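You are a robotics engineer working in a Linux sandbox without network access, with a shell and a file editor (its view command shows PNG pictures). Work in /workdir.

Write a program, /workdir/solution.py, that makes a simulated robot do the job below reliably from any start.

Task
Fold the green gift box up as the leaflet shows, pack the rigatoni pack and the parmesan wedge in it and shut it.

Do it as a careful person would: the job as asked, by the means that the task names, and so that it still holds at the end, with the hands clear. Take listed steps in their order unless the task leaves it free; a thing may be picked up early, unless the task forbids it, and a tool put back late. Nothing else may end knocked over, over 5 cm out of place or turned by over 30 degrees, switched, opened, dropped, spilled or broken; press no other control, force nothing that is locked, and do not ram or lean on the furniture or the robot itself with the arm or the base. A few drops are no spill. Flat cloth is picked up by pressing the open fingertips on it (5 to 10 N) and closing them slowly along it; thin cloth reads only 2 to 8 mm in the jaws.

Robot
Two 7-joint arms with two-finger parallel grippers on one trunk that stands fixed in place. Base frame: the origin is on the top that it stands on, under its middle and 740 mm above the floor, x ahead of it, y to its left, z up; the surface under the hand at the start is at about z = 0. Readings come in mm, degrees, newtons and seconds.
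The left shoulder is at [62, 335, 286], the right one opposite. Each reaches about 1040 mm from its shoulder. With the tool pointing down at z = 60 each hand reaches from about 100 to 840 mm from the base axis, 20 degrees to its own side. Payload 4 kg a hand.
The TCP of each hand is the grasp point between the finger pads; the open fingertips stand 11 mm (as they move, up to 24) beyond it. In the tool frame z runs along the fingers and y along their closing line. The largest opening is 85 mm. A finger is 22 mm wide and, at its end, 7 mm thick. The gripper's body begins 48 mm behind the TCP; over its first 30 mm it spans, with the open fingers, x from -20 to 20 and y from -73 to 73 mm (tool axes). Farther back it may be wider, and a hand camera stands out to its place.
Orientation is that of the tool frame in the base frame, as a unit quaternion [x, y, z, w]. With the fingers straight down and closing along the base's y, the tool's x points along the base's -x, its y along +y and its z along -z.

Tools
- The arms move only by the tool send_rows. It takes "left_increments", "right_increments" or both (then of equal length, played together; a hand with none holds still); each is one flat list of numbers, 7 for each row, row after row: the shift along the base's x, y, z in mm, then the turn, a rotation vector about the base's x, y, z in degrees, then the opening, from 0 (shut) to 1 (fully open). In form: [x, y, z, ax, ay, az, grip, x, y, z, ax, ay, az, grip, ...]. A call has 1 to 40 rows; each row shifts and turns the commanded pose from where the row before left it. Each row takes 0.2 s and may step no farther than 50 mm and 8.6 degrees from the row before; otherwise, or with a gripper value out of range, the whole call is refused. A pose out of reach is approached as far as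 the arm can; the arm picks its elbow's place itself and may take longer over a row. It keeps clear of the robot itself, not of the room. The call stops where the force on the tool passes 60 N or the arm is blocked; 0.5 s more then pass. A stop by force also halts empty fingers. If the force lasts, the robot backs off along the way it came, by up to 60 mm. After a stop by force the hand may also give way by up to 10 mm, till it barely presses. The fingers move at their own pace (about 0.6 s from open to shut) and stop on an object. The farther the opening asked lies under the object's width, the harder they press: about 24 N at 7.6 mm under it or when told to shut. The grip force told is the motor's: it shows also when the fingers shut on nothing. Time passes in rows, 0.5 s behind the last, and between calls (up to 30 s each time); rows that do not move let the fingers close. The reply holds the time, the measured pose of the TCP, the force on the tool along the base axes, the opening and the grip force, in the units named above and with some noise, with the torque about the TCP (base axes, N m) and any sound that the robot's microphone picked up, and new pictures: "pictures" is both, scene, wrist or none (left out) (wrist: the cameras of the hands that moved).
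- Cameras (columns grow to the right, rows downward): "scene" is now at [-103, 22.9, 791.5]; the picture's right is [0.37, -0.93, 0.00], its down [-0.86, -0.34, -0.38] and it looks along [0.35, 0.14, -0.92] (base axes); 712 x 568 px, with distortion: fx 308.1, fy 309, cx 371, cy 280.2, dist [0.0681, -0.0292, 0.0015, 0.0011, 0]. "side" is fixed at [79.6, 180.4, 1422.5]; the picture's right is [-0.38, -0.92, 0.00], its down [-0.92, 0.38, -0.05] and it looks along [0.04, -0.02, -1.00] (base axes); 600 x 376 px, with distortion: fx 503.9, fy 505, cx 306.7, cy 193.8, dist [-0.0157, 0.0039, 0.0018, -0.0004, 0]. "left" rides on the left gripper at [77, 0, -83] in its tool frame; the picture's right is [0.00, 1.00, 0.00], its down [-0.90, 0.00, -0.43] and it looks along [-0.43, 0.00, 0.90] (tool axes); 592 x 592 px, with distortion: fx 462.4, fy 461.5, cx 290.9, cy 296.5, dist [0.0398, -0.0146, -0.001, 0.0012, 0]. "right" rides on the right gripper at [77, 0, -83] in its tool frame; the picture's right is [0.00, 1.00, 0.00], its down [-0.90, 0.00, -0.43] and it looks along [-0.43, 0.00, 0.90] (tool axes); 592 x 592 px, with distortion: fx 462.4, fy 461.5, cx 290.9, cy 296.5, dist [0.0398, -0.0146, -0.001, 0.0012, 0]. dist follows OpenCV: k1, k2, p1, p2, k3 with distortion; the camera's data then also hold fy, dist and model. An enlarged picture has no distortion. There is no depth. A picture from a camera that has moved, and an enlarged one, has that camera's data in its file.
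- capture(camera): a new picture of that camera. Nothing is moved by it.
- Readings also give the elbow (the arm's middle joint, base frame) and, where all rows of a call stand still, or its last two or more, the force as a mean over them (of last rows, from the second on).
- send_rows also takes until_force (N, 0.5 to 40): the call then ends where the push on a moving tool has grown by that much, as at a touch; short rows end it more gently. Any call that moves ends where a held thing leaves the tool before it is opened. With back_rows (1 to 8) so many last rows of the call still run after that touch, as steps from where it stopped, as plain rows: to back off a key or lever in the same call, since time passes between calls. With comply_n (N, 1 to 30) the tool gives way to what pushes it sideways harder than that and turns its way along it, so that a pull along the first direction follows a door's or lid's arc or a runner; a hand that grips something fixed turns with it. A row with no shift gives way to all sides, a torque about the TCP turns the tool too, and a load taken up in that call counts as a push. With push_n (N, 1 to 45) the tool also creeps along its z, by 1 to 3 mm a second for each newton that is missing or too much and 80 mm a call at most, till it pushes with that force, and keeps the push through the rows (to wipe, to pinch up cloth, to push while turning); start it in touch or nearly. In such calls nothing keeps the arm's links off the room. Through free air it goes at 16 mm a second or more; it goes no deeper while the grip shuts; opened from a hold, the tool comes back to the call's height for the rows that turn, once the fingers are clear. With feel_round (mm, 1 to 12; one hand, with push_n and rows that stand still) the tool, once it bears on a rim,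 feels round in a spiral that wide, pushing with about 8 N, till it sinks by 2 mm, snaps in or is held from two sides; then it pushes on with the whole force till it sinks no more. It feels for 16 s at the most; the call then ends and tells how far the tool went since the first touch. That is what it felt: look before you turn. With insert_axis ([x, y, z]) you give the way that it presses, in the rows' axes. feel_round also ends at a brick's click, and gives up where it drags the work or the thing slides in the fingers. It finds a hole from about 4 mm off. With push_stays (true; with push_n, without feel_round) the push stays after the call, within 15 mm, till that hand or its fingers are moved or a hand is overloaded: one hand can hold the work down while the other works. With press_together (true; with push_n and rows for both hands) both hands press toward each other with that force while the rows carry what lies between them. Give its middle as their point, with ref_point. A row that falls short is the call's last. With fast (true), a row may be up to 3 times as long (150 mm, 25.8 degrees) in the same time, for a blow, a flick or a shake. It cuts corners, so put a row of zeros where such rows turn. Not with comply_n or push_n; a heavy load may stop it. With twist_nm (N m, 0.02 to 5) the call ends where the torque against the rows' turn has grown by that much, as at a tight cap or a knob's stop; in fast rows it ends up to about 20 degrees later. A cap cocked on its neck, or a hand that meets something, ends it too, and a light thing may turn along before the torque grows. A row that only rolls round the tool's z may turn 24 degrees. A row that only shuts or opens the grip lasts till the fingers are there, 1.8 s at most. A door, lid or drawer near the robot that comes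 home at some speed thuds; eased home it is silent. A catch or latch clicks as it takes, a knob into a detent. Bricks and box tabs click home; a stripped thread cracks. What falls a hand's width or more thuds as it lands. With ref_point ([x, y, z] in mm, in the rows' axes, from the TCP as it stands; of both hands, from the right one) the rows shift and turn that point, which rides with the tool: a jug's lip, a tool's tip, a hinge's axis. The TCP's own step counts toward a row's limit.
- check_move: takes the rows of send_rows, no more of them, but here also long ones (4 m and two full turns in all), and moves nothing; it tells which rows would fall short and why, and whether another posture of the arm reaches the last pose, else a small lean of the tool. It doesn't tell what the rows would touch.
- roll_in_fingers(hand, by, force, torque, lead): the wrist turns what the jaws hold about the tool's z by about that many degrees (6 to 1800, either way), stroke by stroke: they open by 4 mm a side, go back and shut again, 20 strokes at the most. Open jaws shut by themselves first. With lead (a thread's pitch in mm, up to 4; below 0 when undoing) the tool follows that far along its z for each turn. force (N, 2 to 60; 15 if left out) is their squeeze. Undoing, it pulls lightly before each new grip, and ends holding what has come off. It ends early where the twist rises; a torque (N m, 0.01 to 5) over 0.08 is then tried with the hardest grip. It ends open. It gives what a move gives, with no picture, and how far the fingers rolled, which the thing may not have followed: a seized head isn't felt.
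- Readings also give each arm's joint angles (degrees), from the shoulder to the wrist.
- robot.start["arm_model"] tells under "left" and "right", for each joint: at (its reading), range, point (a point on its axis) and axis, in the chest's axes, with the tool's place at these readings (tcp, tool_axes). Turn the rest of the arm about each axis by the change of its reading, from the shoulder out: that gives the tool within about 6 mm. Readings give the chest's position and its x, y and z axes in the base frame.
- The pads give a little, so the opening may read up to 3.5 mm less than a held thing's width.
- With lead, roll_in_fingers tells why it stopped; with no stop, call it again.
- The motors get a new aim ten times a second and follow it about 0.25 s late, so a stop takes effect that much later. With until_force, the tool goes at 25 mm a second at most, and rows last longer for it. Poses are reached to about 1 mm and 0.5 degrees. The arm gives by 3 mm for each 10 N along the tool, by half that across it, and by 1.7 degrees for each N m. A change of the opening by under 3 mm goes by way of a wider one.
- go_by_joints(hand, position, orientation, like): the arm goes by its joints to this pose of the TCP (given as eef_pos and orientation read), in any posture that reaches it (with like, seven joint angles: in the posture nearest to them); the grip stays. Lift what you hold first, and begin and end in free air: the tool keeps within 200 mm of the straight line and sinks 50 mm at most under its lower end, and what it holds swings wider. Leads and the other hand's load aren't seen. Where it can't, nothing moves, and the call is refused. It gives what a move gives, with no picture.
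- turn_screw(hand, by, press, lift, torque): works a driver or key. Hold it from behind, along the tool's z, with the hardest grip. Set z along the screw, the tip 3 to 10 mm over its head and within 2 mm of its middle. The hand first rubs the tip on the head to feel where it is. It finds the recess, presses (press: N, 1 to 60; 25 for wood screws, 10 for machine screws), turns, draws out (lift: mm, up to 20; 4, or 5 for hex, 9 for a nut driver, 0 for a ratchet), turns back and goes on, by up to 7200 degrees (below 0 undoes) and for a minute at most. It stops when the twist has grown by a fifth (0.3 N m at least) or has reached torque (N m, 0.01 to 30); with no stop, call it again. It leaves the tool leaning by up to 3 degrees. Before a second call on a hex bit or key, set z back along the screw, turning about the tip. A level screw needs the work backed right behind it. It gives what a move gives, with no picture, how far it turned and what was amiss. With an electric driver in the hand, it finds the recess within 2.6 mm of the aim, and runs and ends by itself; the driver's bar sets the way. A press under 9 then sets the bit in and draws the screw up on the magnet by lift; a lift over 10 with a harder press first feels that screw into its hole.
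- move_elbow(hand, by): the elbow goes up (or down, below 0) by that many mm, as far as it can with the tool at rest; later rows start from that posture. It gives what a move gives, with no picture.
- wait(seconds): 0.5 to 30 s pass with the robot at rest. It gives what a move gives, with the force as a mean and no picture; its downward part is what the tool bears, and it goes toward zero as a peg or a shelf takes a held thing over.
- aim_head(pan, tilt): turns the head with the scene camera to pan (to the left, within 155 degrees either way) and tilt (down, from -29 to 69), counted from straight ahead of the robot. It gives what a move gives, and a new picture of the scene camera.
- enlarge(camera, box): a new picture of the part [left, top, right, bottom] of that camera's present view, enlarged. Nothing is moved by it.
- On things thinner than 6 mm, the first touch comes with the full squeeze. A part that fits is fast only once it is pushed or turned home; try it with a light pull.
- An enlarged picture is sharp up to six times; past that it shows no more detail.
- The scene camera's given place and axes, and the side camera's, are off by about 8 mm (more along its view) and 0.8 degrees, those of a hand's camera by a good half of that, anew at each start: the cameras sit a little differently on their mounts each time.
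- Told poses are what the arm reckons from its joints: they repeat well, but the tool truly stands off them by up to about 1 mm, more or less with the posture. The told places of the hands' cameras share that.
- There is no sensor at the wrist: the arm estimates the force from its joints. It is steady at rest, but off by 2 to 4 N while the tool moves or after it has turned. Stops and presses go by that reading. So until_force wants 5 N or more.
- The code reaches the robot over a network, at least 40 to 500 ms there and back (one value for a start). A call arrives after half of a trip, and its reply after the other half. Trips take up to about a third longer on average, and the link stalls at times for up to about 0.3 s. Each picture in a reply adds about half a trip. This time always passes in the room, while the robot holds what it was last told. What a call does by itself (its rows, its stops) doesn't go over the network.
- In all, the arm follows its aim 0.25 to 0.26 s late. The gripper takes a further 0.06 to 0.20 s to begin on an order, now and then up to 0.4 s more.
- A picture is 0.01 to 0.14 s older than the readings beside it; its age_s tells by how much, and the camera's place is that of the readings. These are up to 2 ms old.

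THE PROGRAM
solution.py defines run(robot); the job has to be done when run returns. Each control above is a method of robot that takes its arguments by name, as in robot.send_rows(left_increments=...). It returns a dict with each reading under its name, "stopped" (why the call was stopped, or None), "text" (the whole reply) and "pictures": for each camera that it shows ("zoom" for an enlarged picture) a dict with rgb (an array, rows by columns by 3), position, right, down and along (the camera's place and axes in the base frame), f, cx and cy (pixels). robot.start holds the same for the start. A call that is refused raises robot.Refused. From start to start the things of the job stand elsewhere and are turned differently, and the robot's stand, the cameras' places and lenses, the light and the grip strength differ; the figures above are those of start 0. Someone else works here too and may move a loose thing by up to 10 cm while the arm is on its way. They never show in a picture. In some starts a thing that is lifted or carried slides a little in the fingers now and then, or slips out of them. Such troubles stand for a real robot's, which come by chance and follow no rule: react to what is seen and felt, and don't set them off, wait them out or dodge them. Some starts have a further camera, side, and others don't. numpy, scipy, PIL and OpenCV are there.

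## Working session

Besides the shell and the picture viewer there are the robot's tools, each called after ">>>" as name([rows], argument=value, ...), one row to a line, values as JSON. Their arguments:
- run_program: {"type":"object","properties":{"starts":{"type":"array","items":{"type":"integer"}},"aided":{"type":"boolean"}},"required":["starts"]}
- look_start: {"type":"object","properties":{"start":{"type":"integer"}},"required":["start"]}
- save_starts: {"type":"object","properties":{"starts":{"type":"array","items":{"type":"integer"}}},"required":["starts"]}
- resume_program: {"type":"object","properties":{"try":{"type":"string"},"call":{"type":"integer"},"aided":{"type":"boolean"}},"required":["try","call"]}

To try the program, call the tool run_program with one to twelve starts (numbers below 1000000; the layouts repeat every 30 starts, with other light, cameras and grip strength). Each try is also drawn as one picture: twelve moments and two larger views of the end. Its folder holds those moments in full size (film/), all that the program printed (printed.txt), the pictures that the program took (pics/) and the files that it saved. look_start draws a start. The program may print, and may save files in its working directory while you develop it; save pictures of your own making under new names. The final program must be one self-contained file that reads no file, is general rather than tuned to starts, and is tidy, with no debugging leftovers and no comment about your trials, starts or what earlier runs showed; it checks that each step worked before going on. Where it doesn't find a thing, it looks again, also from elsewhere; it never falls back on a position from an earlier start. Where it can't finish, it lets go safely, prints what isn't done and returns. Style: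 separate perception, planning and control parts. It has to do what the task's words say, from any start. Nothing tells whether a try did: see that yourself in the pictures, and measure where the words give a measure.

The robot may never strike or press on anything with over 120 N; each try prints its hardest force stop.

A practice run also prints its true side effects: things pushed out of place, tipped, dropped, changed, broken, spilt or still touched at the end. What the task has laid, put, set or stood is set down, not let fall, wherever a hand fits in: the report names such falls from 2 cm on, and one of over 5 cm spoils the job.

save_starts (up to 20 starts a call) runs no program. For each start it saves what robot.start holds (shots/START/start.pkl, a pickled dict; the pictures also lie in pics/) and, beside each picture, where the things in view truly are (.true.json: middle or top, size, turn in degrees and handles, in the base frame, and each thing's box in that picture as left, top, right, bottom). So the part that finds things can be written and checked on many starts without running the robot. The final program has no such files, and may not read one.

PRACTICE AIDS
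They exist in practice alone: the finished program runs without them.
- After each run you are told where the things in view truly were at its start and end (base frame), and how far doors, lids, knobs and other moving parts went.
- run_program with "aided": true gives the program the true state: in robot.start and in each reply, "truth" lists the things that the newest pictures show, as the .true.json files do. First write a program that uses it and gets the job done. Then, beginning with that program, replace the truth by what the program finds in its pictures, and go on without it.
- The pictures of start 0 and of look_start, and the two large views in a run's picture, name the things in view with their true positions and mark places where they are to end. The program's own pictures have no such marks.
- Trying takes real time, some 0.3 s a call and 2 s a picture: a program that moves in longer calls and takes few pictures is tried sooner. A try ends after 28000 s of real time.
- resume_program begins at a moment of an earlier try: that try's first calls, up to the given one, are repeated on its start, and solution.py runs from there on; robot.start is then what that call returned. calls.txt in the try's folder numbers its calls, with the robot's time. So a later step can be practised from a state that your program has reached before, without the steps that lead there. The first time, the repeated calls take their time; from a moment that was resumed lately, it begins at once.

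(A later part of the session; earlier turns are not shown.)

>>> run_program(starts=[95,108,116,118,98,110,114,112,99,117,100,107])

```text
start 95: the program ran to its end; ended at 1371 s after 474 calls; force stops 0; side effects: none; picture: runs/063_start95/film.png
truly, at the start (base frame, mm): green gift box middle [108.0, -162.0, 2.0], turned -76.0 degrees; rigatoni pack middle [198.0, 126.0, 10.0], turned 94.0 degrees; green gift box inside top [112.0, -162.0, 3.0], turned -76.0 degrees; parmesan wedge middle [285.0, -415.0, 9.0], turned -40.0 degrees; leaflet middle [503.0, -150.0, 133.0], turned -83.0 degrees; green gift box tuck flap middle [350.0, -103.0, 2.0], turned to -0.0 degrees (shut 90.0, open 0.0); green gift box left lid wing middle [249.0, -25.0, 2.0], turned to 0.0 degrees (shut 90.0, open 0.0); green gift box lid middle [272.0, -122.0, 2.0], turned to -0.0 degrees (shut 90.0, open 0.0); green gift box left back ear middle [164.0, -37.0, 2.0], turned to 0.0 degrees (shut 90.0, open 0.0); green gift box right lid wing middle [297.0, -219.0, 2.0], turned to 0.0 degrees (shut 90.0, open 0.0); green gift box back wall middle [191.0, -142.0, 2.0], turned to -0.0 degrees (shut 90.0, open 0.0); green gift box right back ear middle [216.0, -248.0, 2.0], turned to 0.0 degrees (shut 90.0, open 0.0); green gift box left outer wall middle [79.0, -46.0, 2.0], turned to -0.0 degrees (shut 90.0, open 0.0); green gift box left wall top middle [71.0, -12.0, 2.0], turned to 0.0 degrees (shut 90.0, open 0.0); green gift box left inner wall middle [63.0, 21.0, 2.0], turned to 0.0 degrees (shut 90.0, open 0.0); green gift box right inner wall middle [153.0, -346.0, 2.0], turned to 0.0 degrees (shut 90.0, open 0.0)
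truly, at the end (base frame, mm): green gift box middle [296.0, -2.0, 2.0], turned -88.0 degrees; rigatoni pack middle [293.0, 0.0, 13.0], turned 90.0 degrees; green gift box inside top [300.0, -2.0, 3.0], turned -88.0 degrees; green gift box left wall top middle [293.0, 84.0, 64.0], turned to 91.1 degrees (shut 90.0, open 0.0); green gift box right wall top middle [299.0, -87.0, 65.0], turned to 79.6 degrees (shut 90.0, open 0.0); green gift box left outer wall middle [293.0, 87.0, 33.0], turned to 89.6 degrees (shut 90.0, open 0.0); green gift box left lid wing middle [294.0, 73.0, 39.0], turned to 94.7 degrees (shut 90.0, open 0.0); green gift box left front ear middle [262.0, 82.0, 32.0], turned to 89.5 degrees (shut 90.0, open 0.0); green gift box left inner wall middle [293.0, 80.0, 33.0], turned to 88.3 degrees (shut 90.0, open 0.0); green gift box left back ear middle [322.0, 84.0, 31.0], turned to 89.5 degrees (shut 90.0, open 0.0); green gift box right outer wall middle [299.0, -90.0, 33.0], turned to 89.6 degrees (shut 90.0, open 0.0); green gift box right front ear middle [267.0, -88.0, 32.0], turned to 89.5 degrees (shut 90.0, open 0.0); green gift box right lid wing middle [299.0, -77.0, 39.0], turned to 94.5 degrees (shut 90.0, open 0.0); green gift box right inner wall middle [298.0, -83.0, 35.0], turned to 99.6 degrees (shut 90.0, open 0.0); green gift box right back ear middle [328.0, -86.0, 31.0], turned to 89.5 degrees (shut 90.0, open 0.0); green gift box lid middle [296.0, -2.0, 62.0], turned to 91.3 degrees (shut 90.0, open 0.0)
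truly, parts that move: green gift box tuck flap turns from 90 (shut) to 0 (open) degrees: -0 at the start, -6.5 to 122.4 on the way, 88.3 at the end; green gift box left lid wing turns from 90 (shut) to 0 (open) degrees: 0 at the start, 0 to 159.2 on the way, 94.7 at the end; green gift box lid turns from 90 (shut) to 0 (open) degrees: -0 at the start, -42.3 to 91.3 on the way, 91.3 at the end; green gift box left back ear turns from 90 (shut) to 0 (open) degrees: 0 at the start, -27.8 to 148.5 on the way, 89.5 at the end; green gift box right lid wing turns from 90 (shut) to 0 (open) degrees: 0 at the start, 0 to 159.1 on the way, 94.5 at the end; green gift box back wall turns from 90 (shut) to 0 (open) degrees: -0 at the start, -0.1 to 148.2 on the way, 91.2 at the end; green gift box right back ear turns from 90 (shut) to 0 (open) degrees: 0 at the start, -27.8 to 146 on the way, 89.5 at the end; green gift box left outer wall turns from 90 (shut) to 0 (open) degrees: -0 at the start, -0.1 to 90.5 on the way, 89.6 at the end
fold the left ears: it found no way there; nothing moved
stand the walls upright: it found no way there; nothing moved
done 473

start 108: the program ran to its end; ended at 1200 s after 426 calls; force stops 0; side effects: none; picture: runs/063_start108/film.png
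truly, at the start (base frame, mm): green gift box middle [110.0, -117.0, 2.0], turned -88.0 degrees; rigatoni pack middle [177.0, 226.0, 10.0], turned -142.0 degrees; green gift box inside top [114.0, -117.0, 3.0], turned -88.0 degrees; parmesan wedge middle [292.0, -472.0, 9.0], turned -169.0 degrees; leaflet middle [519.0, -194.0, 133.0], turned -92.0 degrees; green gift box tuck flap middle [359.0, -109.0, 2.0], turned to -0.0 degrees (shut 90.0, open 0.0); green gift box left lid wing middle [276.0, -11.0, 2.0], turned to 0.0 degrees (shut 90.0, open 0.0); green gift box lid middle [279.0, -111.0, 2.0], turned to -0.0 degrees (shut 90.0, open 0.0); green gift box right lid wing middle [283.0, -212.0, 2.0], turned to 0.0 degrees (shut 90.0, open 0.0); green gift box back wall middle [196.0, -114.0, 2.0], turned to -0.0 degrees (shut 90.0, open 0.0); green gift box left back ear middle [190.0, -6.0, 2.0], turned to 0.0 degrees (shut 90.0, open 0.0); green gift box right back ear middle [198.0, -223.0, 2.0], turned to 0.0 degrees (shut 90.0, open 0.0); green gift box left outer wall middle [106.0, 3.0, 2.0], turned to -0.0 degrees (shut 90.0, open 0.0); green gift box left wall top middle [105.0, 38.0, 2.0], turned to 0.0 degrees (shut 90.0, open 0.0)
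truly, at the end (base frame, mm): green gift box middle [294.0, -3.0, 2.0], turned -89.0 degrees; rigatoni pack middle [294.0, -1.0, 13.0], turned 91.0 degrees; green gift box inside top [298.0, -3.0, 3.0], turned -89.0 degrees; parmesan wedge middle [301.0, -11.0, 31.0], turned -88.0 degrees; green gift box left wall top middle [293.0, 83.0, 65.0], turned to 90.0 degrees (shut 90.0, open 0.0); green gift box right wall top middle [296.0, -88.0, 65.0], turned to 87.7 degrees (shut 90.0, open 0.0); green gift box left outer wall middle [293.0, 86.0, 33.0], turned to 89.6 degrees (shut 90.0, open 0.0); green gift box left lid wing middle [294.0, 73.0, 39.0], turned to 94.1 degrees (shut 90.0, open 0.0); green gift box left front ear middle [262.0, 82.0, 32.0], turned to 89.5 degrees (shut 90.0, open 0.0); green gift box left inner wall middle [293.0, 79.0, 34.0], turned to 89.4 degrees (shut 90.0, open 0.0); green gift box left back ear middle [322.0, 83.0, 31.0], turned to 89.5 degrees (shut 90.0, open 0.0); green gift box right outer wall middle [296.0, -91.0, 33.0], turned to 89.6 degrees (shut 90.0, open 0.0); green gift box right lid wing middle [297.0, -78.0, 39.0], turned to 95.1 degrees (shut 90.0, open 0.0); green gift box right front ear middle [265.0, -88.0, 32.0], turned to 89.5 degrees (shut 90.0, open 0.0); green gift box right inner wall middle [296.0, -84.0, 34.0], turned to 91.6 degrees (shut 90.0, open 0.0); green gift box right back ear middle [325.0, -87.0, 31.0], turned to 89.5 degrees (shut 90.0, open 0.0)
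truly, parts that move: green gift box tuck flap turns from 90 (shut) to 0 (open) degrees: -0 at the start, -7.4 to 118.4 on the way, 88.3 at the end; green gift box left lid wing turns from 90 (shut) to 0 (open) degrees: 0 at the start, 0 to 158.7 on the way, 94.1 at the end; green gift box lid turns from 90 (shut) to 0 (open) degrees: -0 at the start, -41.8 to 91.3 on the way, 91.3 at the end; green gift box right lid wing turns from 90 (shut) to 0 (open) degrees: 0 at the start, 0 to 160.1 on the way, 95.1 at the end; green gift box back wall turns from 90 (shut) to 0 (open) degrees: -0 at the start, -0.1 to 148.3 on the way, 91.2 at the end; green gift box left back ear turns from 90 (shut) to 0 (open) degrees: 0 at the start, -28 to 148.9 on the way, 89.5 at the end; green gift box right back ear turns from 90 (shut) to 0 (open) degrees: 0 at the start, -28 to 145.9 on the way, 89.5 at the end; green gift box left outer wall turns from 90 (shut) to 0 (open) degrees: -0 at the start, -0.1 to 90.5 on the way, 89.6 at the end
done 425

start 116: the program ran to its end; ended at 1229 s after 470 calls; force stops 0; side effects: none; picture: runs/063_start116/film.png
truly, at the start (base frame, mm): green gift box middle [65.0, -173.0, 2.0], turned -86.0 degrees; rigatoni pack middle [395.0, 155.0, 10.0], turned 17.0 degrees; green gift box inside top [69.0, -173.0, 3.0], turned -86.0 degrees; parmesan wedge middle [262.0, -402.0, 9.0], turned 26.0 degrees; leaflet middle [505.0, -201.0, 133.0], turned -85.0 degrees; green gift box tuck flap middle [314.0, -154.0, 2.0], turned to -0.0 degrees (shut 90.0, open 0.0); green gift box left lid wing middle [227.0, -60.0, 2.0], turned to 0.0 degrees (shut 90.0, open 0.0); green gift box lid middle [234.0, -160.0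, 2.0], turned to -0.0 degrees (shut 90.0, open 0.0); green gift box right lid wing middle [242.0, -260.0, 2.0], turned to 0.0 degrees (shut 90.0, open 0.0); green gift box back wall middle [150.0, -167.0, 2.0], turned to -0.0 degrees (shut 90.0, open 0.0); green gift box left back ear middle [141.0, -58.0, 2.0], turned to 0.0 degrees (shut 90.0, open 0.0); green gift box right back ear middle [157.0, -275.0, 2.0], turned to 0.0 degrees (shut 90.0, open 0.0)
truly, at the end (base frame, mm): green gift box middle [300.0, 0.0, 2.0], turned -91.0 degrees; rigatoni pack middle [305.0, 1.0, 13.0], turned 89.0 degrees; green gift box inside top [304.0, 0.0, 3.0], turned -91.0 degrees; parmesan wedge middle [306.0, 16.0, 31.0], turned 88.0 degrees; green gift box left wall top middle [301.0, 85.0, 65.0], turned to 90.0 degrees (shut 90.0, open 0.0); green gift box right wall top middle [299.0, -86.0, 65.0], turned to 81.8 degrees (shut 90.0, open 0.0); green gift box left outer wall middle [301.0, 88.0, 33.0], turned to 89.6 degrees (shut 90.0, open 0.0); green gift box left front ear middle [271.0, 85.0, 32.0], turned to 89.5 degrees (shut 90.0, open 0.0); green gift box left lid wing middle [302.0, 75.0, 39.0], turned to 93.8 degrees (shut 90.0, open 0.0); green gift box left inner wall middle [301.0, 81.0, 34.0], turned to 89.3 degrees (shut 90.0, open 0.0); green gift box left back ear middle [331.0, 84.0, 31.0], turned to 89.5 degrees (shut 90.0, open 0.0); green gift box right outer wall middle [299.0, -89.0, 33.0], turned to 89.6 degrees (shut 90.0, open 0.0); green gift box right lid wing middle [300.0, -76.0, 39.0], turned to 94.5 degrees (shut 90.0, open 0.0); green gift box right front ear middle [269.0, -85.0, 32.0], turned to 89.5 degrees (shut 90.0, open 0.0);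 green gift box right inner wall middle [299.0, -82.0, 35.0], turned to 97.5 degrees (shut 90.0, open 0.0); green gift box right back ear middle [329.0, -86.0, 31.0], turned to 89.5 degrees (shut 90.0, open 0.0)
truly, parts that move: green gift box tuck flap turns from 90 (shut) to 0 (open) degrees: -0 at the start, -6.5 to 124.1 on the way, 88.3 at the end; green gift box left lid wing turns from 90 (shut) to 0 (open) degrees: 0 at the start, 0 to 157.9 on the way, 93.8 at the end; green gift box lid turns from 90 (shut) to 0 (open) degrees: -0 at the start, -46.1 to 91.3 on the way, 91.3 at the end; green gift box right lid wing turns from 90 (shut) to 0 (open) degrees: 0 at the start, 0 to 159.8 on the way, 94.5 at the end; green gift box back wall turns from 90 (shut) to 0 (open) degrees: -0 at the start, -0.1 to 148.9 on the way, 91.2 at the end; green gift box left back ear turns from 90 (shut) to 0 (open) degrees: 0 at the start, -30.6 to 147.2 on the way, 89.5 at the end; green gift box right back ear turns from 90 (shut) to 0 (open) degrees: 0 at the start, -30.6 to 148.1 on the way, 89.5 at the end; green gift box left inner wall turns from 90 (shut) to 0 (open) degrees: 0 at the start, 0 to 140 on the way, 89.3 at the end
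fold the left ears: it found no way there; nothing moved
done 469

start 118: the program ran to its end; ended at 1180 s after 440 calls; force stops 0; side effects: none; picture: runs/063_start118/film.png
truly, at the start (base frame, mm): green gift box middle [91.0, -164.0, 2.0], turned -76.0 degrees; rigatoni pack middle [400.0, 57.0, 10.0], turned -6.0 degrees; green gift box inside top [95.0, -163.0, 3.0], turned -76.0 degrees; parmesan wedge middle [254.0, -401.0, 9.0], turned -39.0 degrees; green gift box tuck flap middle [334.0, -104.0, 2.0], turned to -0.0 degrees (shut 90.0, open 0.0); green gift box left lid wing middle [232.0, -26.0, 2.0], turned to 0.0 degrees (shut 90.0, open 0.0); green gift box lid middle [256.0, -123.0, 2.0], turned to -0.0 degrees (shut 90.0, open 0.0); leaflet middle [531.0, -246.0, 133.0], turned -89.0 degrees; green gift box right lid wing middle [280.0, -221.0, 2.0], turned to 0.0 degrees (shut 90.0, open 0.0); green gift box back wall middle [175.0, -143.0, 2.0], turned to -0.0 degrees (shut 90.0, open 0.0); green gift box left back ear middle [147.0, -38.0, 2.0], turned to 0.0 degrees (shut 90.0, open 0.0); green gift box right back ear middle [199.0, -249.0, 2.0], turned to 0.0 degrees (shut 90.0, open 0.0); green gift box left outer wall middle [63.0, -47.0, 2.0], turned to -0.0 degrees (shut 90.0, open 0.0); green gift box left inner wall middle [46.0, 20.0, 2.0], turned to 0.0 degrees (shut 90.0, open 0.0); green gift box right outer wall middle [120.0, -280.0, 2.0], turned to -0.0 degrees (shut 90.0, open 0.0)
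truly, at the end (base frame, mm): green gift box middle [294.0, 1.0, 2.0], turned -90.0 degrees; rigatoni pack middle [296.0, 3.0, 13.0], turned 89.0 degrees; green gift box inside top [298.0, 1.0, 3.0], turned -90.0 degrees; parmesan wedge middle [299.0, 20.0, 31.0], turned 90.0 degrees; green gift box left wall top middle [294.0, 86.0, 65.0], turned to 87.5 degrees (shut 90.0, open 0.0); green gift box right wall top middle [294.0, -84.0, 65.0], turned to 90.0 degrees (shut 90.0, open 0.0); green gift box left outer wall middle [294.0, 90.0, 33.0], turned to 89.6 degrees (shut 90.0, open 0.0); green gift box left lid wing middle [295.0, 76.0, 39.0], turned to 94.9 degrees (shut 90.0, open 0.0); green gift box left front ear middle [263.0, 86.0, 32.0], turned to 89.5 degrees (shut 90.0, open 0.0); green gift box left inner wall middle [294.0, 82.0, 34.0], turned to 91.9 degrees (shut 90.0, open 0.0); green gift box left back ear middle [323.0, 86.0, 31.0], turned to 89.5 degrees (shut 90.0, open 0.0); green gift box right outer wall middle [294.0, -88.0, 33.0], turned to 89.6 degrees (shut 90.0, open 0.0); green gift box right lid wing middle [295.0, -74.0, 39.0], turned to 94.9 degrees (shut 90.0, open 0.0); green gift box right front ear middle [263.0, -84.0, 32.0], turned to 89.5 degrees (shut 90.0, open 0.0); green gift box right inner wall middle [294.0, -80.0, 34.0], turned to 89.3 degrees (shut 90.0, open 0.0); green gift box right back ear middle [323.0, -84.0, 31.0], turned to 89.5 degrees (shut 90.0, open 0.0)
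truly, parts that move: green gift box tuck flap turns from 90 (shut) to 0 (open) degrees: -0 at the start, -7.3 to 120.3 on the way, 88.3 at the end; green gift box left lid wing turns from 90 (shut) to 0 (open) degrees: 0 at the start, 0 to 159.3 on the way, 94.9 at the end; green gift box lid turns from 90 (shut) to 0 (open) degrees: -0 at the start, -43 to 91.4 on the way, 91.3 at the end; green gift box right lid wing turns from 90 (shut) to 0 (open) degrees: 0 at the start, -5.3 to 159 on the way, 94.9 at the end; green gift box back wall turns from 90 (shut) to 0 (open) degrees: -0 at the start, -0.1 to 148.4 on the way, 91.2 at the end; green gift box left back ear turns from 90 (shut) to 0 (open) degrees: 0 at the start, -28.3 to 149.6 on the way, 89.5 at the end; green gift box right back ear turns from 90 (shut) to 0 (open) degrees: 0 at the start, -28.3 to 147.1 on the way, 89.5 at the end; green gift box left outer wall turns from 90 (shut) to 0 (open) degrees: -0 at the start, -0.1 to 90.5 on the way, 89.6 at the end
done 439

start 98: the program ran to its end; ended at 241 s after 104 calls; force stops 0; side effects: none; picture: runs/063_start98/film.png
truly, at the start (base frame, mm): green gift box middle [38.0, 162.0, 2.0], turned -101.0 degrees; rigatoni pack middle [193.0, 416.0, 10.0], turned 119.0 degrees; green gift box inside top [41.0, 162.0, 3.0], turned -101.0 degrees; parmesan wedge middle [143.0, -113.0, 9.0], turned -157.0 degrees; leaflet middle [466.0, 205.0, 133.0], turned -88.0 degrees; green gift box tuck flap middle [282.0, 113.0, 2.0], turned to -0.0 degrees (shut 90.0, open 0.0); green gift box lid middle [204.0, 129.0, 2.0], turned to -0.0 degrees (shut 90.0, open 0.0); green gift box right lid wing middle [184.0, 31.0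, 2.0], turned to 0.0 degrees (shut 90.0, open 0.0); green gift box left lid wing middle [224.0, 227.0, 2.0], turned to 0.0 degrees (shut 90.0, open 0.0); green gift box back wall middle [122.0, 145.0, 2.0], turned to -0.0 degrees (shut 90.0, open 0.0); green gift box right back ear middle [98.0, 39.0, 2.0], turned to 0.0 degrees (shut 90.0, open 0.0); green gift box left back ear middle [142.0, 252.0, 2.0], turned to 0.0 degrees (shut 90.0, open 0.0)
truly, at the end (base frame, mm): green gift box middle [35.0, 64.0, 2.0], turned -110.0 degrees; rigatoni pack middle [166.0, 370.0, 10.0], turned 112.0 degrees; green gift box inside top [39.0, 63.0, 3.0], turned -110.0 degrees; parmesan wedge middle [250.0, -366.0, 9.0], turned -148.0 degrees; leaflet middle [466.0, 205.0, 133.0], turned -88.0 degrees; green gift box left lid wing middle [229.0, 99.0, 2.0], turned to 0.2 degrees (shut 90.0, open 0.0); green gift box left back ear middle [152.0, 137.0, 2.0], turned to 0.1 degrees (shut 90.0, open 0.0); green gift box right lid wing middle [159.0, -89.0, 2.0], turned to 0.2 degrees (shut 90.0, open 0.0); green gift box left inner wall middle [101.0, 241.0, 2.0], turned to 0.0 degrees (shut 90.0, open 0.0); green gift box tuck flap middle [269.0, -23.0, 2.0], turned to 0.3 degrees (shut 90.0, open 0.0); green gift box left wall top middle [89.0, 209.0, 2.0], turned to 0.1 degrees (shut 90.0, open 0.0); green gift box left outer wall middle [77.0, 177.0, 2.0], turned to 0.0 degrees (shut 90.0, open 0.0); green gift box lid middle [194.0, 5.0, 2.0], turned to 0.0 degrees (shut 90.0, open 0.0); green gift box back wall middle [116.0, 34.0, 2.0], turned to -0.0 degrees (shut 90.0, open 0.0); green gift box right back ear middle [76.0, -67.0, 2.0], turned to 0.1 degrees (shut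 90.0, open 0.0); green gift box left front ear middle [-6.0, 195.0, 2.0], turned to 0.0 degrees (shut 90.0, open 0.0)
truly, parts that move: green gift box tuck flap turns from 90 (shut) to 0 (open) degrees: -0 at the start, -0 to 0.3 on the way, 0.3 at the end; green gift box lid turns from 90 (shut) to 0 (open) degrees: -0 at the start, -0 to -0 on the way, 0 at the end; green gift box right lid wing turns from 90 (shut) to 0 (open) degrees: 0 at the start, 0 to 0.2 on the way, 0.2 at the end; green gift box left lid wing turns from 90 (shut) to 0 (open) degrees: 0 at the start, 0 to 0.2 on the way, 0.2 at the end; green gift box back wall turns from 90 (shut) to 0 (open) degrees: -0 at the start, -0 to -0 on the way, -0 at the end; green gift box right back ear turns from 90 (shut) to 0 (open) degrees: 0 at the start, 0 to 0.1 on the way, 0.1 at the end; green gift box left back ear turns from 90 (shut) to 0 (open) degrees: 0 at the start, 0 to 0.1 on the way, 0.1 at the end; green gift box left outer wall turns from 90 (shut) to 0 (open) degrees: -0 at the start, -0 to -0 on the way, 0 at the end
put the rigatoni pack aside: the rigatoni pack could not be closed in on
put the rigatoni pack aside: the rigatoni pack could not be closed in on
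put the rigatoni pack aside: the rigatoni pack could not be closed in on
put the rigatoni pack aside: the rigatoni pack could not be closed in on
put the rigatoni pack aside: the rigatoni pack could not be closed in on
put the rigatoni pack aside: the rigatoni pack could not be closed in on
FAILED 4 put the rigatoni pack aside call 103

start 110: the program ran to its end; ended at 1260 s after 481 calls; force stops 0; side effects: none; picture: runs/063_start110/film.png
truly, at the start (base frame, mm): green gift box middle [35.0, 166.0, 2.0], turned -63.0 degrees; rigatoni pack middle [206.0, 456.0, 10.0], turned 115.0 degrees; green gift box inside top [39.0, 168.0, 3.0], turned -63.0 degrees; parmesan wedge middle [304.0, -52.0, 9.0], turned -62.0 degrees; leaflet middle [472.0, 250.0, 133.0], turned -89.0 degrees; green gift box right lid wing middle [232.0, 154.0, 2.0], turned to 0.0 degrees (shut 90.0, open 0.0); green gift box right back ear middle [159.0, 107.0, 2.0], turned to 0.0 degrees (shut 90.0, open 0.0); green gift box right inner wall middle [121.0, -2.0, 2.0], turned to 0.0 degrees (shut 90.0, open 0.0); green gift box right wall top middle [105.0, 28.0, 2.0], turned to 0.0 degrees (shut 90.0, open 0.0); green gift box tuck flap middle [257.0, 279.0, 2.0], turned to -0.0 degrees (shut 90.0, open 0.0); green gift box right outer wall middle [89.0, 59.0, 2.0], turned to -0.0 degrees (shut 90.0, open 0.0); green gift box lid middle [186.0, 243.0, 2.0], turned to -0.0 degrees (shut 90.0, open 0.0); green gift box left lid wing middle [141.0, 332.0, 2.0], turned to 0.0 degrees (shut 90.0, open 0.0)
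truly, at the end (base frame, mm): green gift box middle [282.0, 0.0, 2.0], turned -89.0 degrees; rigatoni pack middle [283.0, -1.0, 13.0], turned -88.0 degrees; green gift box inside top [286.0, 0.0, 3.0], turned -89.0 degrees; parmesan wedge middle [284.0, -14.0, 31.0], turned -89.0 degrees; green gift box left wall top middle [280.0, 85.0, 64.0], turned to 92.2 degrees (shut 90.0, open 0.0); green gift box right wall top middle [284.0, -85.0, 65.0], turned to 88.9 degrees (shut 90.0, open 0.0); green gift box left outer wall middle [280.0, 89.0, 33.0], turned to 89.6 degrees (shut 90.0, open 0.0); green gift box left lid wing middle [281.0, 75.0, 39.0], turned to 95.6 degrees (shut 90.0, open 0.0); green gift box left inner wall middle [280.0, 81.0, 33.0], turned to 87.1 degrees (shut 90.0, open 0.0); green gift box left back ear middle [310.0, 86.0, 31.0], turned to 89.5 degrees (shut 90.0, open 0.0); green gift box left front ear middle [249.0, 84.0, 32.0], turned to 89.5 degrees (shut 90.0, open 0.0); leaflet middle [472.0, 250.0, 133.0], turned -89.0 degrees; green gift box right outer wall middle [284.0, -88.0, 33.0], turned to 89.6 degrees (shut 90.0, open 0.0); green gift box right lid wing middle [285.0, -75.0, 39.0], turned to 93.6 degrees (shut 90.0, open 0.0); green gift box right inner wall middle [284.0, -81.0, 34.0], turned to 90.5 degrees (shut 90.0, open 0.0); green gift box right front ear middle [253.0, -86.0, 32.0], turned to 89.5 degrees (shut 90.0, open 0.0)
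truly, parts that move: green gift box right lid wing turns from 90 (shut) to 0 (open) degrees: 0 at the start, -1.4 to 157.3 on the way, 93.6 at the end; green gift box right back ear turns from 90 (shut) to 0 (open) degrees: 0 at the start, -29.3 to 144.3 on the way, 89.5 at the end; green gift box right inner wall turns from 90 (shut) to 0 (open) degrees: 0 at the start, 0 to 135.8 on the way, 90.5 at the end; green gift box right wall top turns from 90 (shut) to 0 (open) degrees: 0 at the start, -0.8 to 91.3 on the way, 88.9 at the end; green gift box tuck flap turns from 90 (shut) to 0 (open) degrees: -0 at the start, -6.8 to 118.6 on the way, 88.3 at the end; green gift box right outer wall turns from 90 (shut) to 0 (open) degrees: -0 at the start, -4.7 to 90.4 on the way, 89.6 at the end; green gift box lid turns from 90 (shut) to 0 (open) degrees: -0 at the start, -42.4 to 91.3 on the way, 91.3 at the end; green gift box left lid wing turns from 90 (shut) to 0 (open) degrees: 0 at the start, 0 to 161.1 on the way, 95.6 at the end
done 480

start 114: the program ran to its end; ended at 1088 s after 412 calls; force stops 0; side effects: none; picture: runs/063_start114/film.png
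truly, at the start (base frame, mm): green gift box middle [48.0, 167.0, 2.0], turned -58.0 degrees; rigatoni pack middle [318.0, 478.0, 10.0], turned 77.0 degrees; green gift box inside top [51.0, 169.0, 3.0], turned -58.0 degrees; parmesan wedge middle [306.0, -4.0, 9.0], turned 88.0 degrees; leaflet middle [468.0, 176.0, 133.0], turned -85.0 degrees; green gift box right lid wing middle [245.0, 171.0, 2.0], turned to 0.0 degrees (shut 90.0, open 0.0); green gift box right back ear middle [177.0, 119.0, 2.0], turned to 0.0 degrees (shut 90.0, open 0.0); green gift box right inner wall middle [148.0, 6.0, 2.0], turned to 0.0 degrees (shut 90.0, open 0.0); green gift box right wall top middle [130.0, 35.0, 2.0], turned to 0.0 degrees (shut 90.0, open 0.0); green gift box right outer wall middle [111.0, 65.0, 2.0], turned to -0.0 degrees (shut 90.0, open 0.0); green gift box tuck flap middle [260.0, 298.0, 2.0], turned to -0.0 degrees (shut 90.0, open 0.0); green gift box lid middle [192.0, 256.0, 2.0], turned to -0.0 degrees (shut 90.0, open 0.0); green gift box back wall middle [120.0, 212.0, 2.0], turned to -0.0 degrees (shut 90.0, open 0.0); green gift box right front ear middle [34.0, 30.0, 2.0], turned to -0.0 degrees (shut 90.0, open 0.0)
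truly, at the end (base frame, mm): green gift box middle [175.0, -218.0, 2.0], turned -53.0 degrees; rigatoni pack middle [280.0, 185.0, 10.0], turned -91.0 degrees; green gift box inside top [179.0, -215.0, 3.0], turned -53.0 degrees; parmesan wedge middle [297.0, -361.0, 9.0], turned 31.0 degrees; green gift box tuck flap middle [244.0, -166.0, 192.0], turned to 18.7 degrees (shut 90.0, open 0.0); green gift box right lid wing middle [293.0, -254.0, 115.0], turned to 0.0 degrees (shut 90.0, open 0.0); green gift box lid middle [232.0, -174.0, 115.0], turned to -15.7 degrees (shut 90.0, open 0.0); green gift box right wall top middle [227.0, -285.0, 64.0], turned to 92.5 degrees (shut 90.0, open 0.0); leaflet middle [398.0, -256.0, 133.0], turned -54.0 degrees; green gift box left lid wing middle [171.0, -95.0, 115.0], turned to -0.1 degrees (shut 90.0, open 0.0); green gift box right back ear middle [252.0, -267.0, 32.0], turned to 89.5 degrees (shut 90.0, open 0.0); green gift box back wall middle [219.0, -184.0, 33.0], turned to 88.5 degrees (shut 90.0, open 0.0); green gift box right inner wall middle [225.0, -282.0, 33.0], turned to 86.9 degrees (shut 90.0, open 0.0); green gift box right outer wall middle [229.0, -288.0, 33.0], turned to 89.6 degrees (shut 90.0, open 0.0); green gift box right front ear middle [203.0, -304.0, 32.0], turned to 89.5 degrees (shut 90.0, open 0.0); green gift box left wall top middle [124.0, -150.0, 64.0], turned to 91.4 degrees (shut 90.0, open 0.0)
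truly, parts that move: green gift box right lid wing turns from 90 (shut) to 0 (open) degrees: 0 at the start, -1.2 to 1.1 on the way, 0 at the end; green gift box right back ear turns from 90 (shut) to 0 (open) degrees: 0 at the start, -24.6 to 144.8 on the way, 89.5 at the end; green gift box right inner wall turns from 90 (shut) to 0 (open) degrees: 0 at the start, 0 to 135.6 on the way, 86.9 at the end; green gift box right wall top turns from 90 (shut) to 0 (open) degrees: 0 at the start, -0.8 to 93.9 on the way, 92.5 at the end; green gift box right outer wall turns from 90 (shut) to 0 (open) degrees: -0 at the start, -4.4 to 90.5 on the way, 89.6 at the end; green gift box tuck flap turns from 90 (shut) to 0 (open) degrees: -0 at the start, -8.3 to 111.8 on the way, 18.7 at the end; green gift box lid turns from 90 (shut) to 0 (open) degrees: -0 at the start, -39.2 to 11.5 on the way, -15.7 at the end; green gift box back wall turns from 90 (shut) to 0 (open) degrees: -0 at the start, -0.1 to 146.7 on the way, 88.5 at the end
pack the rigatoni pack: stopped in row 2 (left hand): the force on the tool changed by as much as was asked; the commanded pose now lies on the row's line, as far along as the tool got
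pack the rigatoni pack: the box is not to be seen
pack the rigatoni pack: the box is not to be seen
pack the rigatoni pack: the box is not to be seen
pack the rigatoni pack: the box is not to be seen
pack the rigatoni pack: the box is not to be seen
FAILED 13 pack the rigatoni pack call 411

start 112: the program ran to its end; ended at 64 s after 46 calls; force stops 0; side effects: none; picture: runs/063_start112/film.png
truly, at the start (base frame, mm): green gift box middle [135.0, 137.0, 2.0], turned -108.0 degrees; rigatoni pack middle [195.0, 451.0, 10.0], turned -147.0 degrees; green gift box inside top [139.0, 136.0, 3.0], turned -108.0 degrees; parmesan wedge middle [144.0, -143.0, 9.0], turned 147.0 degrees; leaflet middle [533.0, 152.0, 133.0], turned -90.0 degrees; green gift box tuck flap middle [373.0, 62.0, 2.0], turned to -0.0 degrees (shut 90.0, open 0.0); green gift box right lid wing middle [267.0, -9.0, 2.0], turned to 0.0 degrees (shut 90.0, open 0.0); green gift box lid middle [297.0, 86.0, 2.0], turned to -0.0 degrees (shut 90.0, open 0.0); green gift box left lid wing middle [327.0, 182.0, 2.0], turned to 0.0 degrees (shut 90.0, open 0.0); green gift box back wall middle [217.0, 111.0, 2.0], turned to -0.0 degrees (shut 90.0, open 0.0); green gift box right back ear middle [182.0, 8.0, 2.0], turned to 0.0 degrees (shut 90.0, open 0.0); green gift box left back ear middle [248.0, 216.0, 2.0], turned to 0.0 degrees (shut 90.0, open 0.0); green gift box right outer wall middle [99.0, 23.0, 2.0], turned to -0.0 degrees (shut 90.0, open 0.0); green gift box right wall top middle [88.0, -10.0, 2.0], turned to 0.0 degrees (shut 90.0, open 0.0); green gift box left inner wall middle [192.0, 318.0, 2.0], turned to 0.0 degrees (shut 90.0, open 0.0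); green gift box right inner wall middle [78.0, -43.0, 2.0], turned to 0.0 degrees (shut 90.0, open 0.0)
truly, at the end (base frame, mm): green gift box middle [135.0, 137.0, 2.0], turned -108.0 degrees; rigatoni pack middle [195.0, 451.0, 10.0], turned -147.0 degrees; green gift box inside top [139.0, 136.0, 3.0], turned -108.0 degrees; parmesan wedge middle [144.0, -143.0, 9.0], turned 147.0 degrees; green gift box left back ear middle [248.0, 216.0, 2.0], turned to 0.0 degrees (shut 90.0, open 0.0); green gift box left lid wing middle [327.0, 182.0, 2.0], turned to 0.0 degrees (shut 90.0, open 0.0); green gift box left outer wall middle [171.0, 252.0, 2.0], turned to -0.0 degrees (shut 90.0, open 0.0); green gift box back wall middle [217.0, 111.0, 2.0], turned to -0.0 degrees (shut 90.0, open 0.0); green gift box left wall top middle [182.0, 285.0, 2.0], turned to 0.0 degrees (shut 90.0, open 0.0); green gift box lid middle [297.0, 86.0, 2.0], turned to -0.0 degrees (shut 90.0, open 0.0); green gift box left inner wall middle [192.0, 318.0, 2.0], turned to 0.0 degrees (shut 90.0, open 0.0); green gift box tuck flap middle [373.0, 62.0, 2.0], turned to -0.0 degrees (shut 90.0, open 0.0); leaflet middle [533.0, 152.0, 133.0], turned -90.0 degrees; green gift box left front ear middle [88.0, 266.0, 2.0], turned to -0.0 degrees (shut 90.0, open 0.0); green gift box right lid wing middle [267.0, -9.0, 2.0], turned to 0.0 degrees (shut 90.0, open 0.0); green gift box right back ear middle [182.0, 8.0, 2.0], turned to 0.0 degrees (shut 90.0, open 0.0)
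truly, parts that move: green gift box tuck flap turns from 90 (shut) to 0 (open) degrees: -0 at the start, -0 to -0 on the way, -0 at the end; green gift box right lid wing turns from 90 (shut) to 0 (open) degrees: 0 at the start, 0 to 0 on the way, 0 at the end; green gift box lid turns from 90 (shut) to 0 (open) degrees: -0 at the start, -0 to -0 on the way, -0 at the end; green gift box left lid wing turns from 90 (shut) to 0 (open) degrees: 0 at the start, 0 to 0 on the way, 0 at the end; green gift box back wall turns from 90 (shut) to 0 (open) degrees: -0 at the start, -0 to -0 on the way, -0 at the end; green gift box right back ear turns from 90 (shut) to 0 (open) degrees: 0 at the start, 0 to 0 on the way, 0 at the end; green gift box left back ear turns from 90 (shut) to 0 (open) degrees: 0 at the start, 0 to 0 on the way, 0 at the end; green gift box right outer wall turns from 90 (shut) to 0 (open) degrees: -0 at the start, -0 to -0 on the way, -0 at the end
find the blank: the box is not to be seen
find the blank: the box is not to be seen
find the blank: the box is not to be seen
find the blank: the box is not to be seen
find the blank: the box is not to be seen
find the blank: the box is not to be seen
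FAILED 0 find the blank call 45

start 99: the program ran to its end; ended at 1203 s after 466 calls; force stops 0; side effects: none; picture: runs/063_start99/film.png
truly, at the start (base frame, mm): green gift box middle [107.0, -149.0, 2.0], turned -86.0 degrees; rigatoni pack middle [154.0, 175.0, 10.0], turned -40.0 degrees; green gift box inside top [111.0, -149.0, 3.0], turned -86.0 degrees; parmesan wedge middle [382.0, -307.0, 9.0], turned 172.0 degrees; leaflet middle [508.0, 30.0, 133.0], turned -93.0 degrees; green gift box tuck flap middle [356.0, -133.0, 2.0], turned to -0.0 degrees (shut 90.0, open 0.0); green gift box left lid wing middle [270.0, -38.0, 2.0], turned to 0.0 degrees (shut 90.0, open 0.0); green gift box lid middle [276.0, -138.0, 2.0], turned to -0.0 degrees (shut 90.0, open 0.0); green gift box left back ear middle [184.0, -35.0, 2.0], turned to 0.0 degrees (shut 90.0, open 0.0); green gift box back wall middle [192.0, -144.0, 2.0], turned to -0.0 degrees (shut 90.0, open 0.0); green gift box right lid wing middle [283.0, -238.0, 2.0], turned to 0.0 degrees (shut 90.0, open 0.0); green gift box left outer wall middle [99.0, -29.0, 2.0], turned to -0.0 degrees (shut 90.0, open 0.0); green gift box right back ear middle [198.0, -252.0, 2.0], turned to 0.0 degrees (shut 90.0, open 0.0); green gift box left wall top middle [97.0, 5.0, 2.0], turned to 0.0 degrees (shut 90.0, open 0.0); green gift box left inner wall middle [95.0, 40.0, 2.0], turned to 0.0 degrees (shut 90.0, open 0.0); green gift box right outer wall middle [115.0, -269.0, 2.0], turned to -0.0 degrees (shut 90.0, open 0.0)
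truly, at the end (base frame, mm): green gift box middle [295.0, -3.0, 2.0], turned -88.0 degrees; rigatoni pack middle [297.0, 0.0, 13.0], turned -90.0 degrees; green gift box inside top [299.0, -3.0, 3.0], turned -88.0 degrees; parmesan wedge middle [300.0, 16.0, 31.0], turned 90.0 degrees; green gift box left wall top middle [292.0, 82.0, 65.0], turned to 90.1 degrees (shut 90.0, open 0.0); green gift box right wall top middle [298.0, -88.0, 65.0], turned to 88.4 degrees (shut 90.0, open 0.0); green gift box left outer wall middle [292.0, 86.0, 33.0], turned to 89.6 degrees (shut 90.0, open 0.0); green gift box left lid wing middle [294.0, 72.0, 39.0], turned to 94.0 degrees (shut 90.0, open 0.0); green gift box left inner wall middle [292.0, 78.0, 34.0], turned to 89.2 degrees (shut 90.0, open 0.0); green gift box left front ear middle [262.0, 81.0, 32.0], turned to 89.5 degrees (shut 90.0, open 0.0); green gift box left back ear middle [322.0, 83.0, 31.0], turned to 89.5 degrees (shut 90.0, open 0.0); green gift box right outer wall middle [298.0, -91.0, 33.0], turned to 89.6 degrees (shut 90.0, open 0.0); green gift box right front ear middle [267.0, -89.0, 32.0], turned to 89.5 degrees (shut 90.0, open 0.0); green gift box right lid wing middle [298.0, -78.0, 39.0], turned to 95.4 degrees (shut 90.0, open 0.0); green gift box right inner wall middle [298.0, -84.0, 34.0], turned to 91.0 degrees (shut 90.0, open 0.0); green gift box right back ear middle [327.0, -87.0, 31.0], turned to 89.5 degrees (shut 90.0, open 0.0)
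truly, parts that move: green gift box tuck flap turns from 90 (shut) to 0 (open) degrees: -0 at the start, -6.7 to 121.1 on the way, 88.3 at the end; green gift box left lid wing turns from 90 (shut) to 0 (open) degrees: 0 at the start, 0 to 158 on the way, 94 at the end; green gift box lid turns from 90 (shut) to 0 (open) degrees: -0 at the start, -42.3 to 91.3 on the way, 91.3 at the end; green gift box left back ear turns from 90 (shut) to 0 (open) degrees: 0 at the start, -27.8 to 148.9 on the way, 89.5 at the end; green gift box back wall turns from 90 (shut) to 0 (open) degrees: -0 at the start, -0.1 to 148.3 on the way, 91.2 at the end; green gift box right lid wing turns from 90 (shut) to 0 (open) degrees: 0 at the start, -0.5 to 160.6 on the way, 95.4 at the end; green gift box left outer wall turns from 90 (shut) to 0 (open) degrees: -0 at the start, -0.1 to 90.4 on the way, 89.6 at the end; green gift box right back ear turns from 90 (shut) to 0 (open) degrees: 0 at the start, -27.8 to 148.6 on the way, 89.5 at the end
done 465

start 117: the program ran to its end; ended at 1266 s after 457 calls; force stops 0; side effects: none; picture: runs/063_start117/film.png
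truly, at the start (base frame, mm): green gift box middle [152.0, -148.0, 2.0], turned -56.0 degrees; rigatoni pack middle [256.0, 202.0, 10.0], turned 121.0 degrees; green gift box inside top [155.0, -146.0, 3.0], turned -56.0 degrees; parmesan wedge middle [401.0, -357.0, 9.0], turned -98.0 degrees; leaflet middle [516.0, 34.0, 133.0], turned -87.0 degrees; green gift box tuck flap middle [359.0, -8.0, 2.0], turned to -0.0 degrees (shut 90.0, open 0.0); green gift box lid middle [292.0, -53.0, 2.0], turned to -0.0 degrees (shut 90.0, open 0.0); green gift box right lid wing middle [348.0, -136.0, 2.0], turned to 0.0 degrees (shut 90.0, open 0.0); green gift box left lid wing middle [236.0, 30.0, 2.0], turned to 0.0 degrees (shut 90.0, open 0.0); green gift box back wall middle [223.0, -100.0, 2.0], turned to -0.0 degrees (shut 90.0, open 0.0); green gift box right back ear middle [282.0, -191.0, 2.0], turned to 0.0 degrees (shut 90.0, open 0.0); green gift box left back ear middle [161.0, -11.0, 2.0], turned to 0.0 degrees (shut 90.0, open 0.0); green gift box right outer wall middle [219.0, -247.0, 2.0], turned to -0.0 degrees (shut 90.0, open 0.0); green gift box left outer wall middle [85.0, -48.0, 2.0], turned to -0.0 degrees (shut 90.0, open 0.0); green gift box right wall top middle [238.0, -276.0, 2.0], turned to 0.0 degrees (shut 90.0, open 0.0); green gift box left wall top middle [65.0, -19.0, 2.0], turned to 0.0 degrees (shut 90.0, open 0.0)
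truly, at the end (base frame, mm): green gift box middle [300.0, -8.0, 2.0], turned -90.0 degrees; rigatoni pack middle [300.0, -8.0, 13.0], turned 92.0 degrees; green gift box inside top [304.0, -8.0, 3.0], turned -90.0 degrees; parmesan wedge middle [306.0, -24.0, 31.0], turned -87.0 degrees; green gift box left wall top middle [300.0, 77.0, 64.0], turned to 91.7 degrees (shut 90.0, open 0.0); green gift box right wall top middle [300.0, -93.0, 65.0], turned to 89.1 degrees (shut 90.0, open 0.0); green gift box left outer wall middle [300.0, 81.0, 33.0], turned to 89.6 degrees (shut 90.0, open 0.0); green gift box left front ear middle [270.0, 77.0, 32.0], turned to 89.5 degrees (shut 90.0, open 0.0); green gift box left lid wing middle [301.0, 68.0, 39.0], turned to 93.1 degrees (shut 90.0, open 0.0); green gift box left inner wall middle [300.0, 73.0, 33.0], turned to 87.6 degrees (shut 90.0, open 0.0); green gift box right outer wall middle [300.0, -97.0, 33.0], turned to 89.6 degrees (shut 90.0, open 0.0); green gift box right lid wing middle [301.0, -83.0, 39.0], turned to 95.2 degrees (shut 90.0, open 0.0); green gift box right front ear middle [269.0, -93.0, 32.0], turned to 89.5 degrees (shut 90.0, open 0.0); green gift box left back ear middle [330.0, 77.0, 31.0], turned to 89.5 degrees (shut 90.0, open 0.0); green gift box right inner wall middle [300.0, -89.0, 34.0], turned to 90.3 degrees (shut 90.0, open 0.0); green gift box right back ear middle [330.0, -93.0, 31.0], turned to 89.5 degrees (shut 90.0, open 0.0)
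truly, parts that move: green gift box tuck flap turns from 90 (shut) to 0 (open) degrees: -0 at the start, -8.6 to 118.7 on the way, 88.4 at the end; green gift box lid turns from 90 (shut) to 0 (open) degrees: -0 at the start, -41.9 to 91.3 on the way, 91.2 at the end; green gift box right lid wing turns from 90 (shut) to 0 (open) degrees: 0 at the start, -6.5 to 160.1 on the way, 95.2 at the end; green gift box left lid wing turns from 90 (shut) to 0 (open) degrees: 0 at the start, 0 to 157.2 on the way, 93.1 at the end; green gift box back wall turns from 90 (shut) to 0 (open) degrees: -0 at the start, -0.1 to 148 on the way, 91.2 at the end; green gift box right back ear turns from 90 (shut) to 0 (open) degrees: 0 at the start, -27.8 to 147.5 on the way, 89.5 at the end; green gift box left back ear turns from 90 (shut) to 0 (open) degrees: 0 at the start, -27.8 to 147 on the way, 89.5 at the end; green gift box right outer wall turns from 90 (shut) to 0 (open) degrees: -0 at the start, -4.8 to 90.4 on the way, 89.6 at the end
done 456

start 100: the program ran to its end; ended at 1265 s after 456 calls; force stops 0; side effects: none; picture: runs/063_start100/film.png
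truly, at the start (base frame, mm): green gift box middle [47.0, 159.0, 2.0], turned -85.0 degrees; rigatoni pack middle [186.0, 439.0, 10.0], turned 18.0 degrees; green gift box inside top [51.0, 159.0, 3.0], turned -85.0 degrees; parmesan wedge middle [281.0, -80.0, 9.0], turned -31.0 degrees; leaflet middle [473.0, 143.0, 133.0], turned -88.0 degrees; green gift box right lid wing middle [224.0, 74.0, 2.0], turned to 0.0 degrees (shut 90.0, open 0.0); green gift box tuck flap middle [295.0, 180.0, 2.0], turned to -0.0 degrees (shut 90.0, open 0.0); green gift box lid middle [216.0, 173.0, 2.0], turned to -0.0 degrees (shut 90.0, open 0.0); green gift box right back ear middle [140.0, 58.0, 2.0], turned to 0.0 degrees (shut 90.0, open 0.0); green gift box back wall middle [132.0, 166.0, 2.0], turned to -0.0 degrees (shut 90.0, open 0.0); green gift box left lid wing middle [207.0, 273.0, 2.0], turned to 0.0 degrees (shut 90.0, open 0.0); green gift box right wall top middle [60.0, 5.0, 2.0], turned to 0.0 degrees (shut 90.0, open 0.0); green gift box right inner wall middle [63.0, -30.0, 2.0], turned to 0.0 degrees (shut 90.0, open 0.0)
truly, at the end (base frame, mm): green gift box middle [289.0, -1.0, 2.0], turned -91.0 degrees; rigatoni pack middle [289.0, -2.0, 13.0], turned -92.0 degrees; green gift box inside top [293.0, -1.0, 3.0], turned -91.0 degrees; parmesan wedge middle [292.0, -12.0, 31.0], turned -90.0 degrees; green gift box left wall top middle [291.0, 84.0, 65.0], turned to 87.3 degrees (shut 90.0, open 0.0); green gift box right wall top middle [288.0, -86.0, 65.0], turned to 87.4 degrees (shut 90.0, open 0.0); green gift box left outer wall middle [291.0, 87.0, 33.0], turned to 89.6 degrees (shut 90.0, open 0.0); green gift box left lid wing middle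 [292.0, 74.0, 39.0], turned to 95.1 degrees (shut 90.0, open 0.0); green gift box left front ear middle [260.0, 84.0, 32.0], turned to 89.5 degrees (shut 90.0, open 0.0); green gift box left inner wall middle [291.0, 80.0, 34.0], turned to 92.0 degrees (shut 90.0, open 0.0); green gift box left back ear middle [320.0, 83.0, 31.0], turned to 89.5 degrees (shut 90.0, open 0.0); green gift box right outer wall middle [288.0, -90.0, 33.0], turned to 89.6 degrees (shut 90.0, open 0.0); green gift box right lid wing middle [289.0, -76.0, 39.0], turned to 94.5 degrees (shut 90.0, open 0.0); green gift box right inner wall middle [288.0, -83.0, 34.0], turned to 91.9 degrees (shut 90.0, open 0.0); green gift box right front ear middle [257.0, -86.0, 32.0], turned to 89.5 degrees (shut 90.0, open 0.0); green gift box right back ear middle [318.0, -87.0, 31.0], turned to 89.5 degrees (shut 90.0, open 0.0)
truly, parts that move: green gift box right lid wing turns from 90 (shut) to 0 (open) degrees: 0 at the start, 0 to 159.1 on the way, 94.5 at the end; green gift box tuck flap turns from 90 (shut) to 0 (open) degrees: -0 at the start, -7.7 to 132.6 on the way, 88.3 at the end; green gift box lid turns from 90 (shut) to 0 (open) degrees: -0 at the start, -41.7 to 91.4 on the way, 91.3 at the end; green gift box right back ear turns from 90 (shut) to 0 (open) degrees: 0 at the start, -27.8 to 148.4 on the way, 89.5 at the end; green gift box back wall turns from 90 (shut) to 0 (open) degrees: -0 at the start, -0.1 to 148.2 on the way, 91.2 at the end; green gift box left lid wing turns from 90 (shut) to 0 (open) degrees: 0 at the start, -6.2 to 159.7 on the way, 95.1 at the end; green gift box right wall top turns from 90 (shut) to 0 (open) degrees: 0 at the start, 0 to 89.4 on the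 way, 87.4 at the end; green gift box right inner wall turns from 90 (shut) to 0 (open) degrees: 0 at the start, 0 to 137.7 on the way, 91.9 at the end
stand the walls upright: it found no way there; nothing moved
done 455

start 107: the program ran to its end; ended at 1304 s after 458 calls; force stops 0; side effects: none; picture: runs/063_start107/film.png
truly, at the start (base frame, mm): green gift box middle [103.0, -149.0, 2.0], turned -84.0 degrees; rigatoni pack middle [184.0, 210.0, 10.0], turned -173.0 degrees; green gift box inside top [107.0, -148.0, 3.0], turned -84.0 degrees; parmesan wedge middle [286.0, -342.0, 9.0], turned -35.0 degrees; leaflet middle [507.0, 0.0, 133.0], turned -85.0 degrees; green gift box tuck flap middle [351.0, -122.0, 2.0], turned to -0.0 degrees (shut 90.0, open 0.0); green gift box right lid wing middle [282.0, -230.0, 2.0], turned to 0.0 degrees (shut 90.0, open 0.0); green gift box left lid wing middle [261.0, -31.0, 2.0], turned to 0.0 degrees (shut 90.0, open 0.0); green gift box lid middle [272.0, -130.0, 2.0], turned to -0.0 degrees (shut 90.0, open 0.0); green gift box right back ear middle [198.0, -248.0, 2.0], turned to 0.0 degrees (shut 90.0, open 0.0); green gift box right inner wall middle [123.0, -337.0, 2.0], turned to 0.0 degrees (shut 90.0, open 0.0); green gift box right wall top middle [120.0, -303.0, 2.0], turned to 0.0 degrees (shut 90.0, open 0.0)
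truly, at the end (base frame, mm): green gift box middle [294.0, -1.0, 2.0], turned -89.0 degrees; rigatoni pack middle [293.0, 1.0, 13.0], turned 88.0 degrees; green gift box inside top [298.0, -1.0, 3.0], turned -89.0 degrees; parmesan wedge middle [298.0, -17.0, 31.0], turned -90.0 degrees; green gift box left wall top middle [292.0, 84.0, 65.0], turned to 90.3 degrees (shut 90.0, open 0.0); green gift box right wall top middle [295.0, -87.0, 65.0], turned to 88.0 degrees (shut 90.0, open 0.0); green gift box left outer wall middle [292.0, 87.0, 33.0], turned to 89.6 degrees (shut 90.0, open 0.0); green gift box left lid wing middle [294.0, 74.0, 39.0], turned to 94.0 degrees (shut 90.0, open 0.0); green gift box left inner wall middle [292.0, 80.0, 34.0], turned to 89.1 degrees (shut 90.0, open 0.0); green gift box left front ear middle [262.0, 83.0, 32.0], turned to 89.5 degrees (shut 90.0, open 0.0); green gift box left back ear middle [322.0, 84.0, 31.0], turned to 89.5 degrees (shut 90.0, open 0.0); green gift box right outer wall middle [296.0, -90.0, 33.0], turned to 89.6 degrees (shut 90.0, open 0.0); green gift box right lid wing middle [296.0, -76.0, 39.0], turned to 95.0 degrees (shut 90.0, open 0.0); green gift box right front ear middle [265.0, -87.0, 32.0], turned to 89.5 degrees (shut 90.0, open 0.0); green gift box right inner wall middle [295.0, -83.0, 34.0], turned to 91.3 degrees (shut 90.0, open 0.0); green gift box right back ear middle [325.0, -86.0, 31.0], turned to 89.5 degrees (shut 90.0, open 0.0)
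truly, parts that move: green gift box tuck flap turns from 90 (shut) to 0 (open) degrees: -0 at the start, -7.4 to 118 on the way, 88.3 at the end; green gift box right lid wing turns from 90 (shut) to 0 (open) degrees: 0 at the start, -1 to 159.3 on the way, 95 at the end; green gift box left lid wing turns from 90 (shut) to 0 (open) degrees: 0 at the start, 0 to 158.2 on the way, 94 at the end; green gift box lid turns from 90 (shut) to 0 (open) degrees: -0 at the start, -41.4 to 91.4 on the way, 91.3 at the end; green gift box right back ear turns from 90 (shut) to 0 (open) degrees: 0 at the start, -27.8 to 146.6 on the way, 89.5 at the end; green gift box right inner wall turns from 90 (shut) to 0 (open) degrees: 0 at the start, 0 to 134.8 on the way, 91.3 at the end; green gift box right wall top turns from 90 (shut) to 0 (open) degrees: 0 at the start, -0.8 to 90.2 on the way, 88 at the end; green gift box left inner wall turns from 90 (shut) to 0 (open) degrees: 0 at the start, -0.1 to 139.1 on the way, 89.1 at the end
done 457
```

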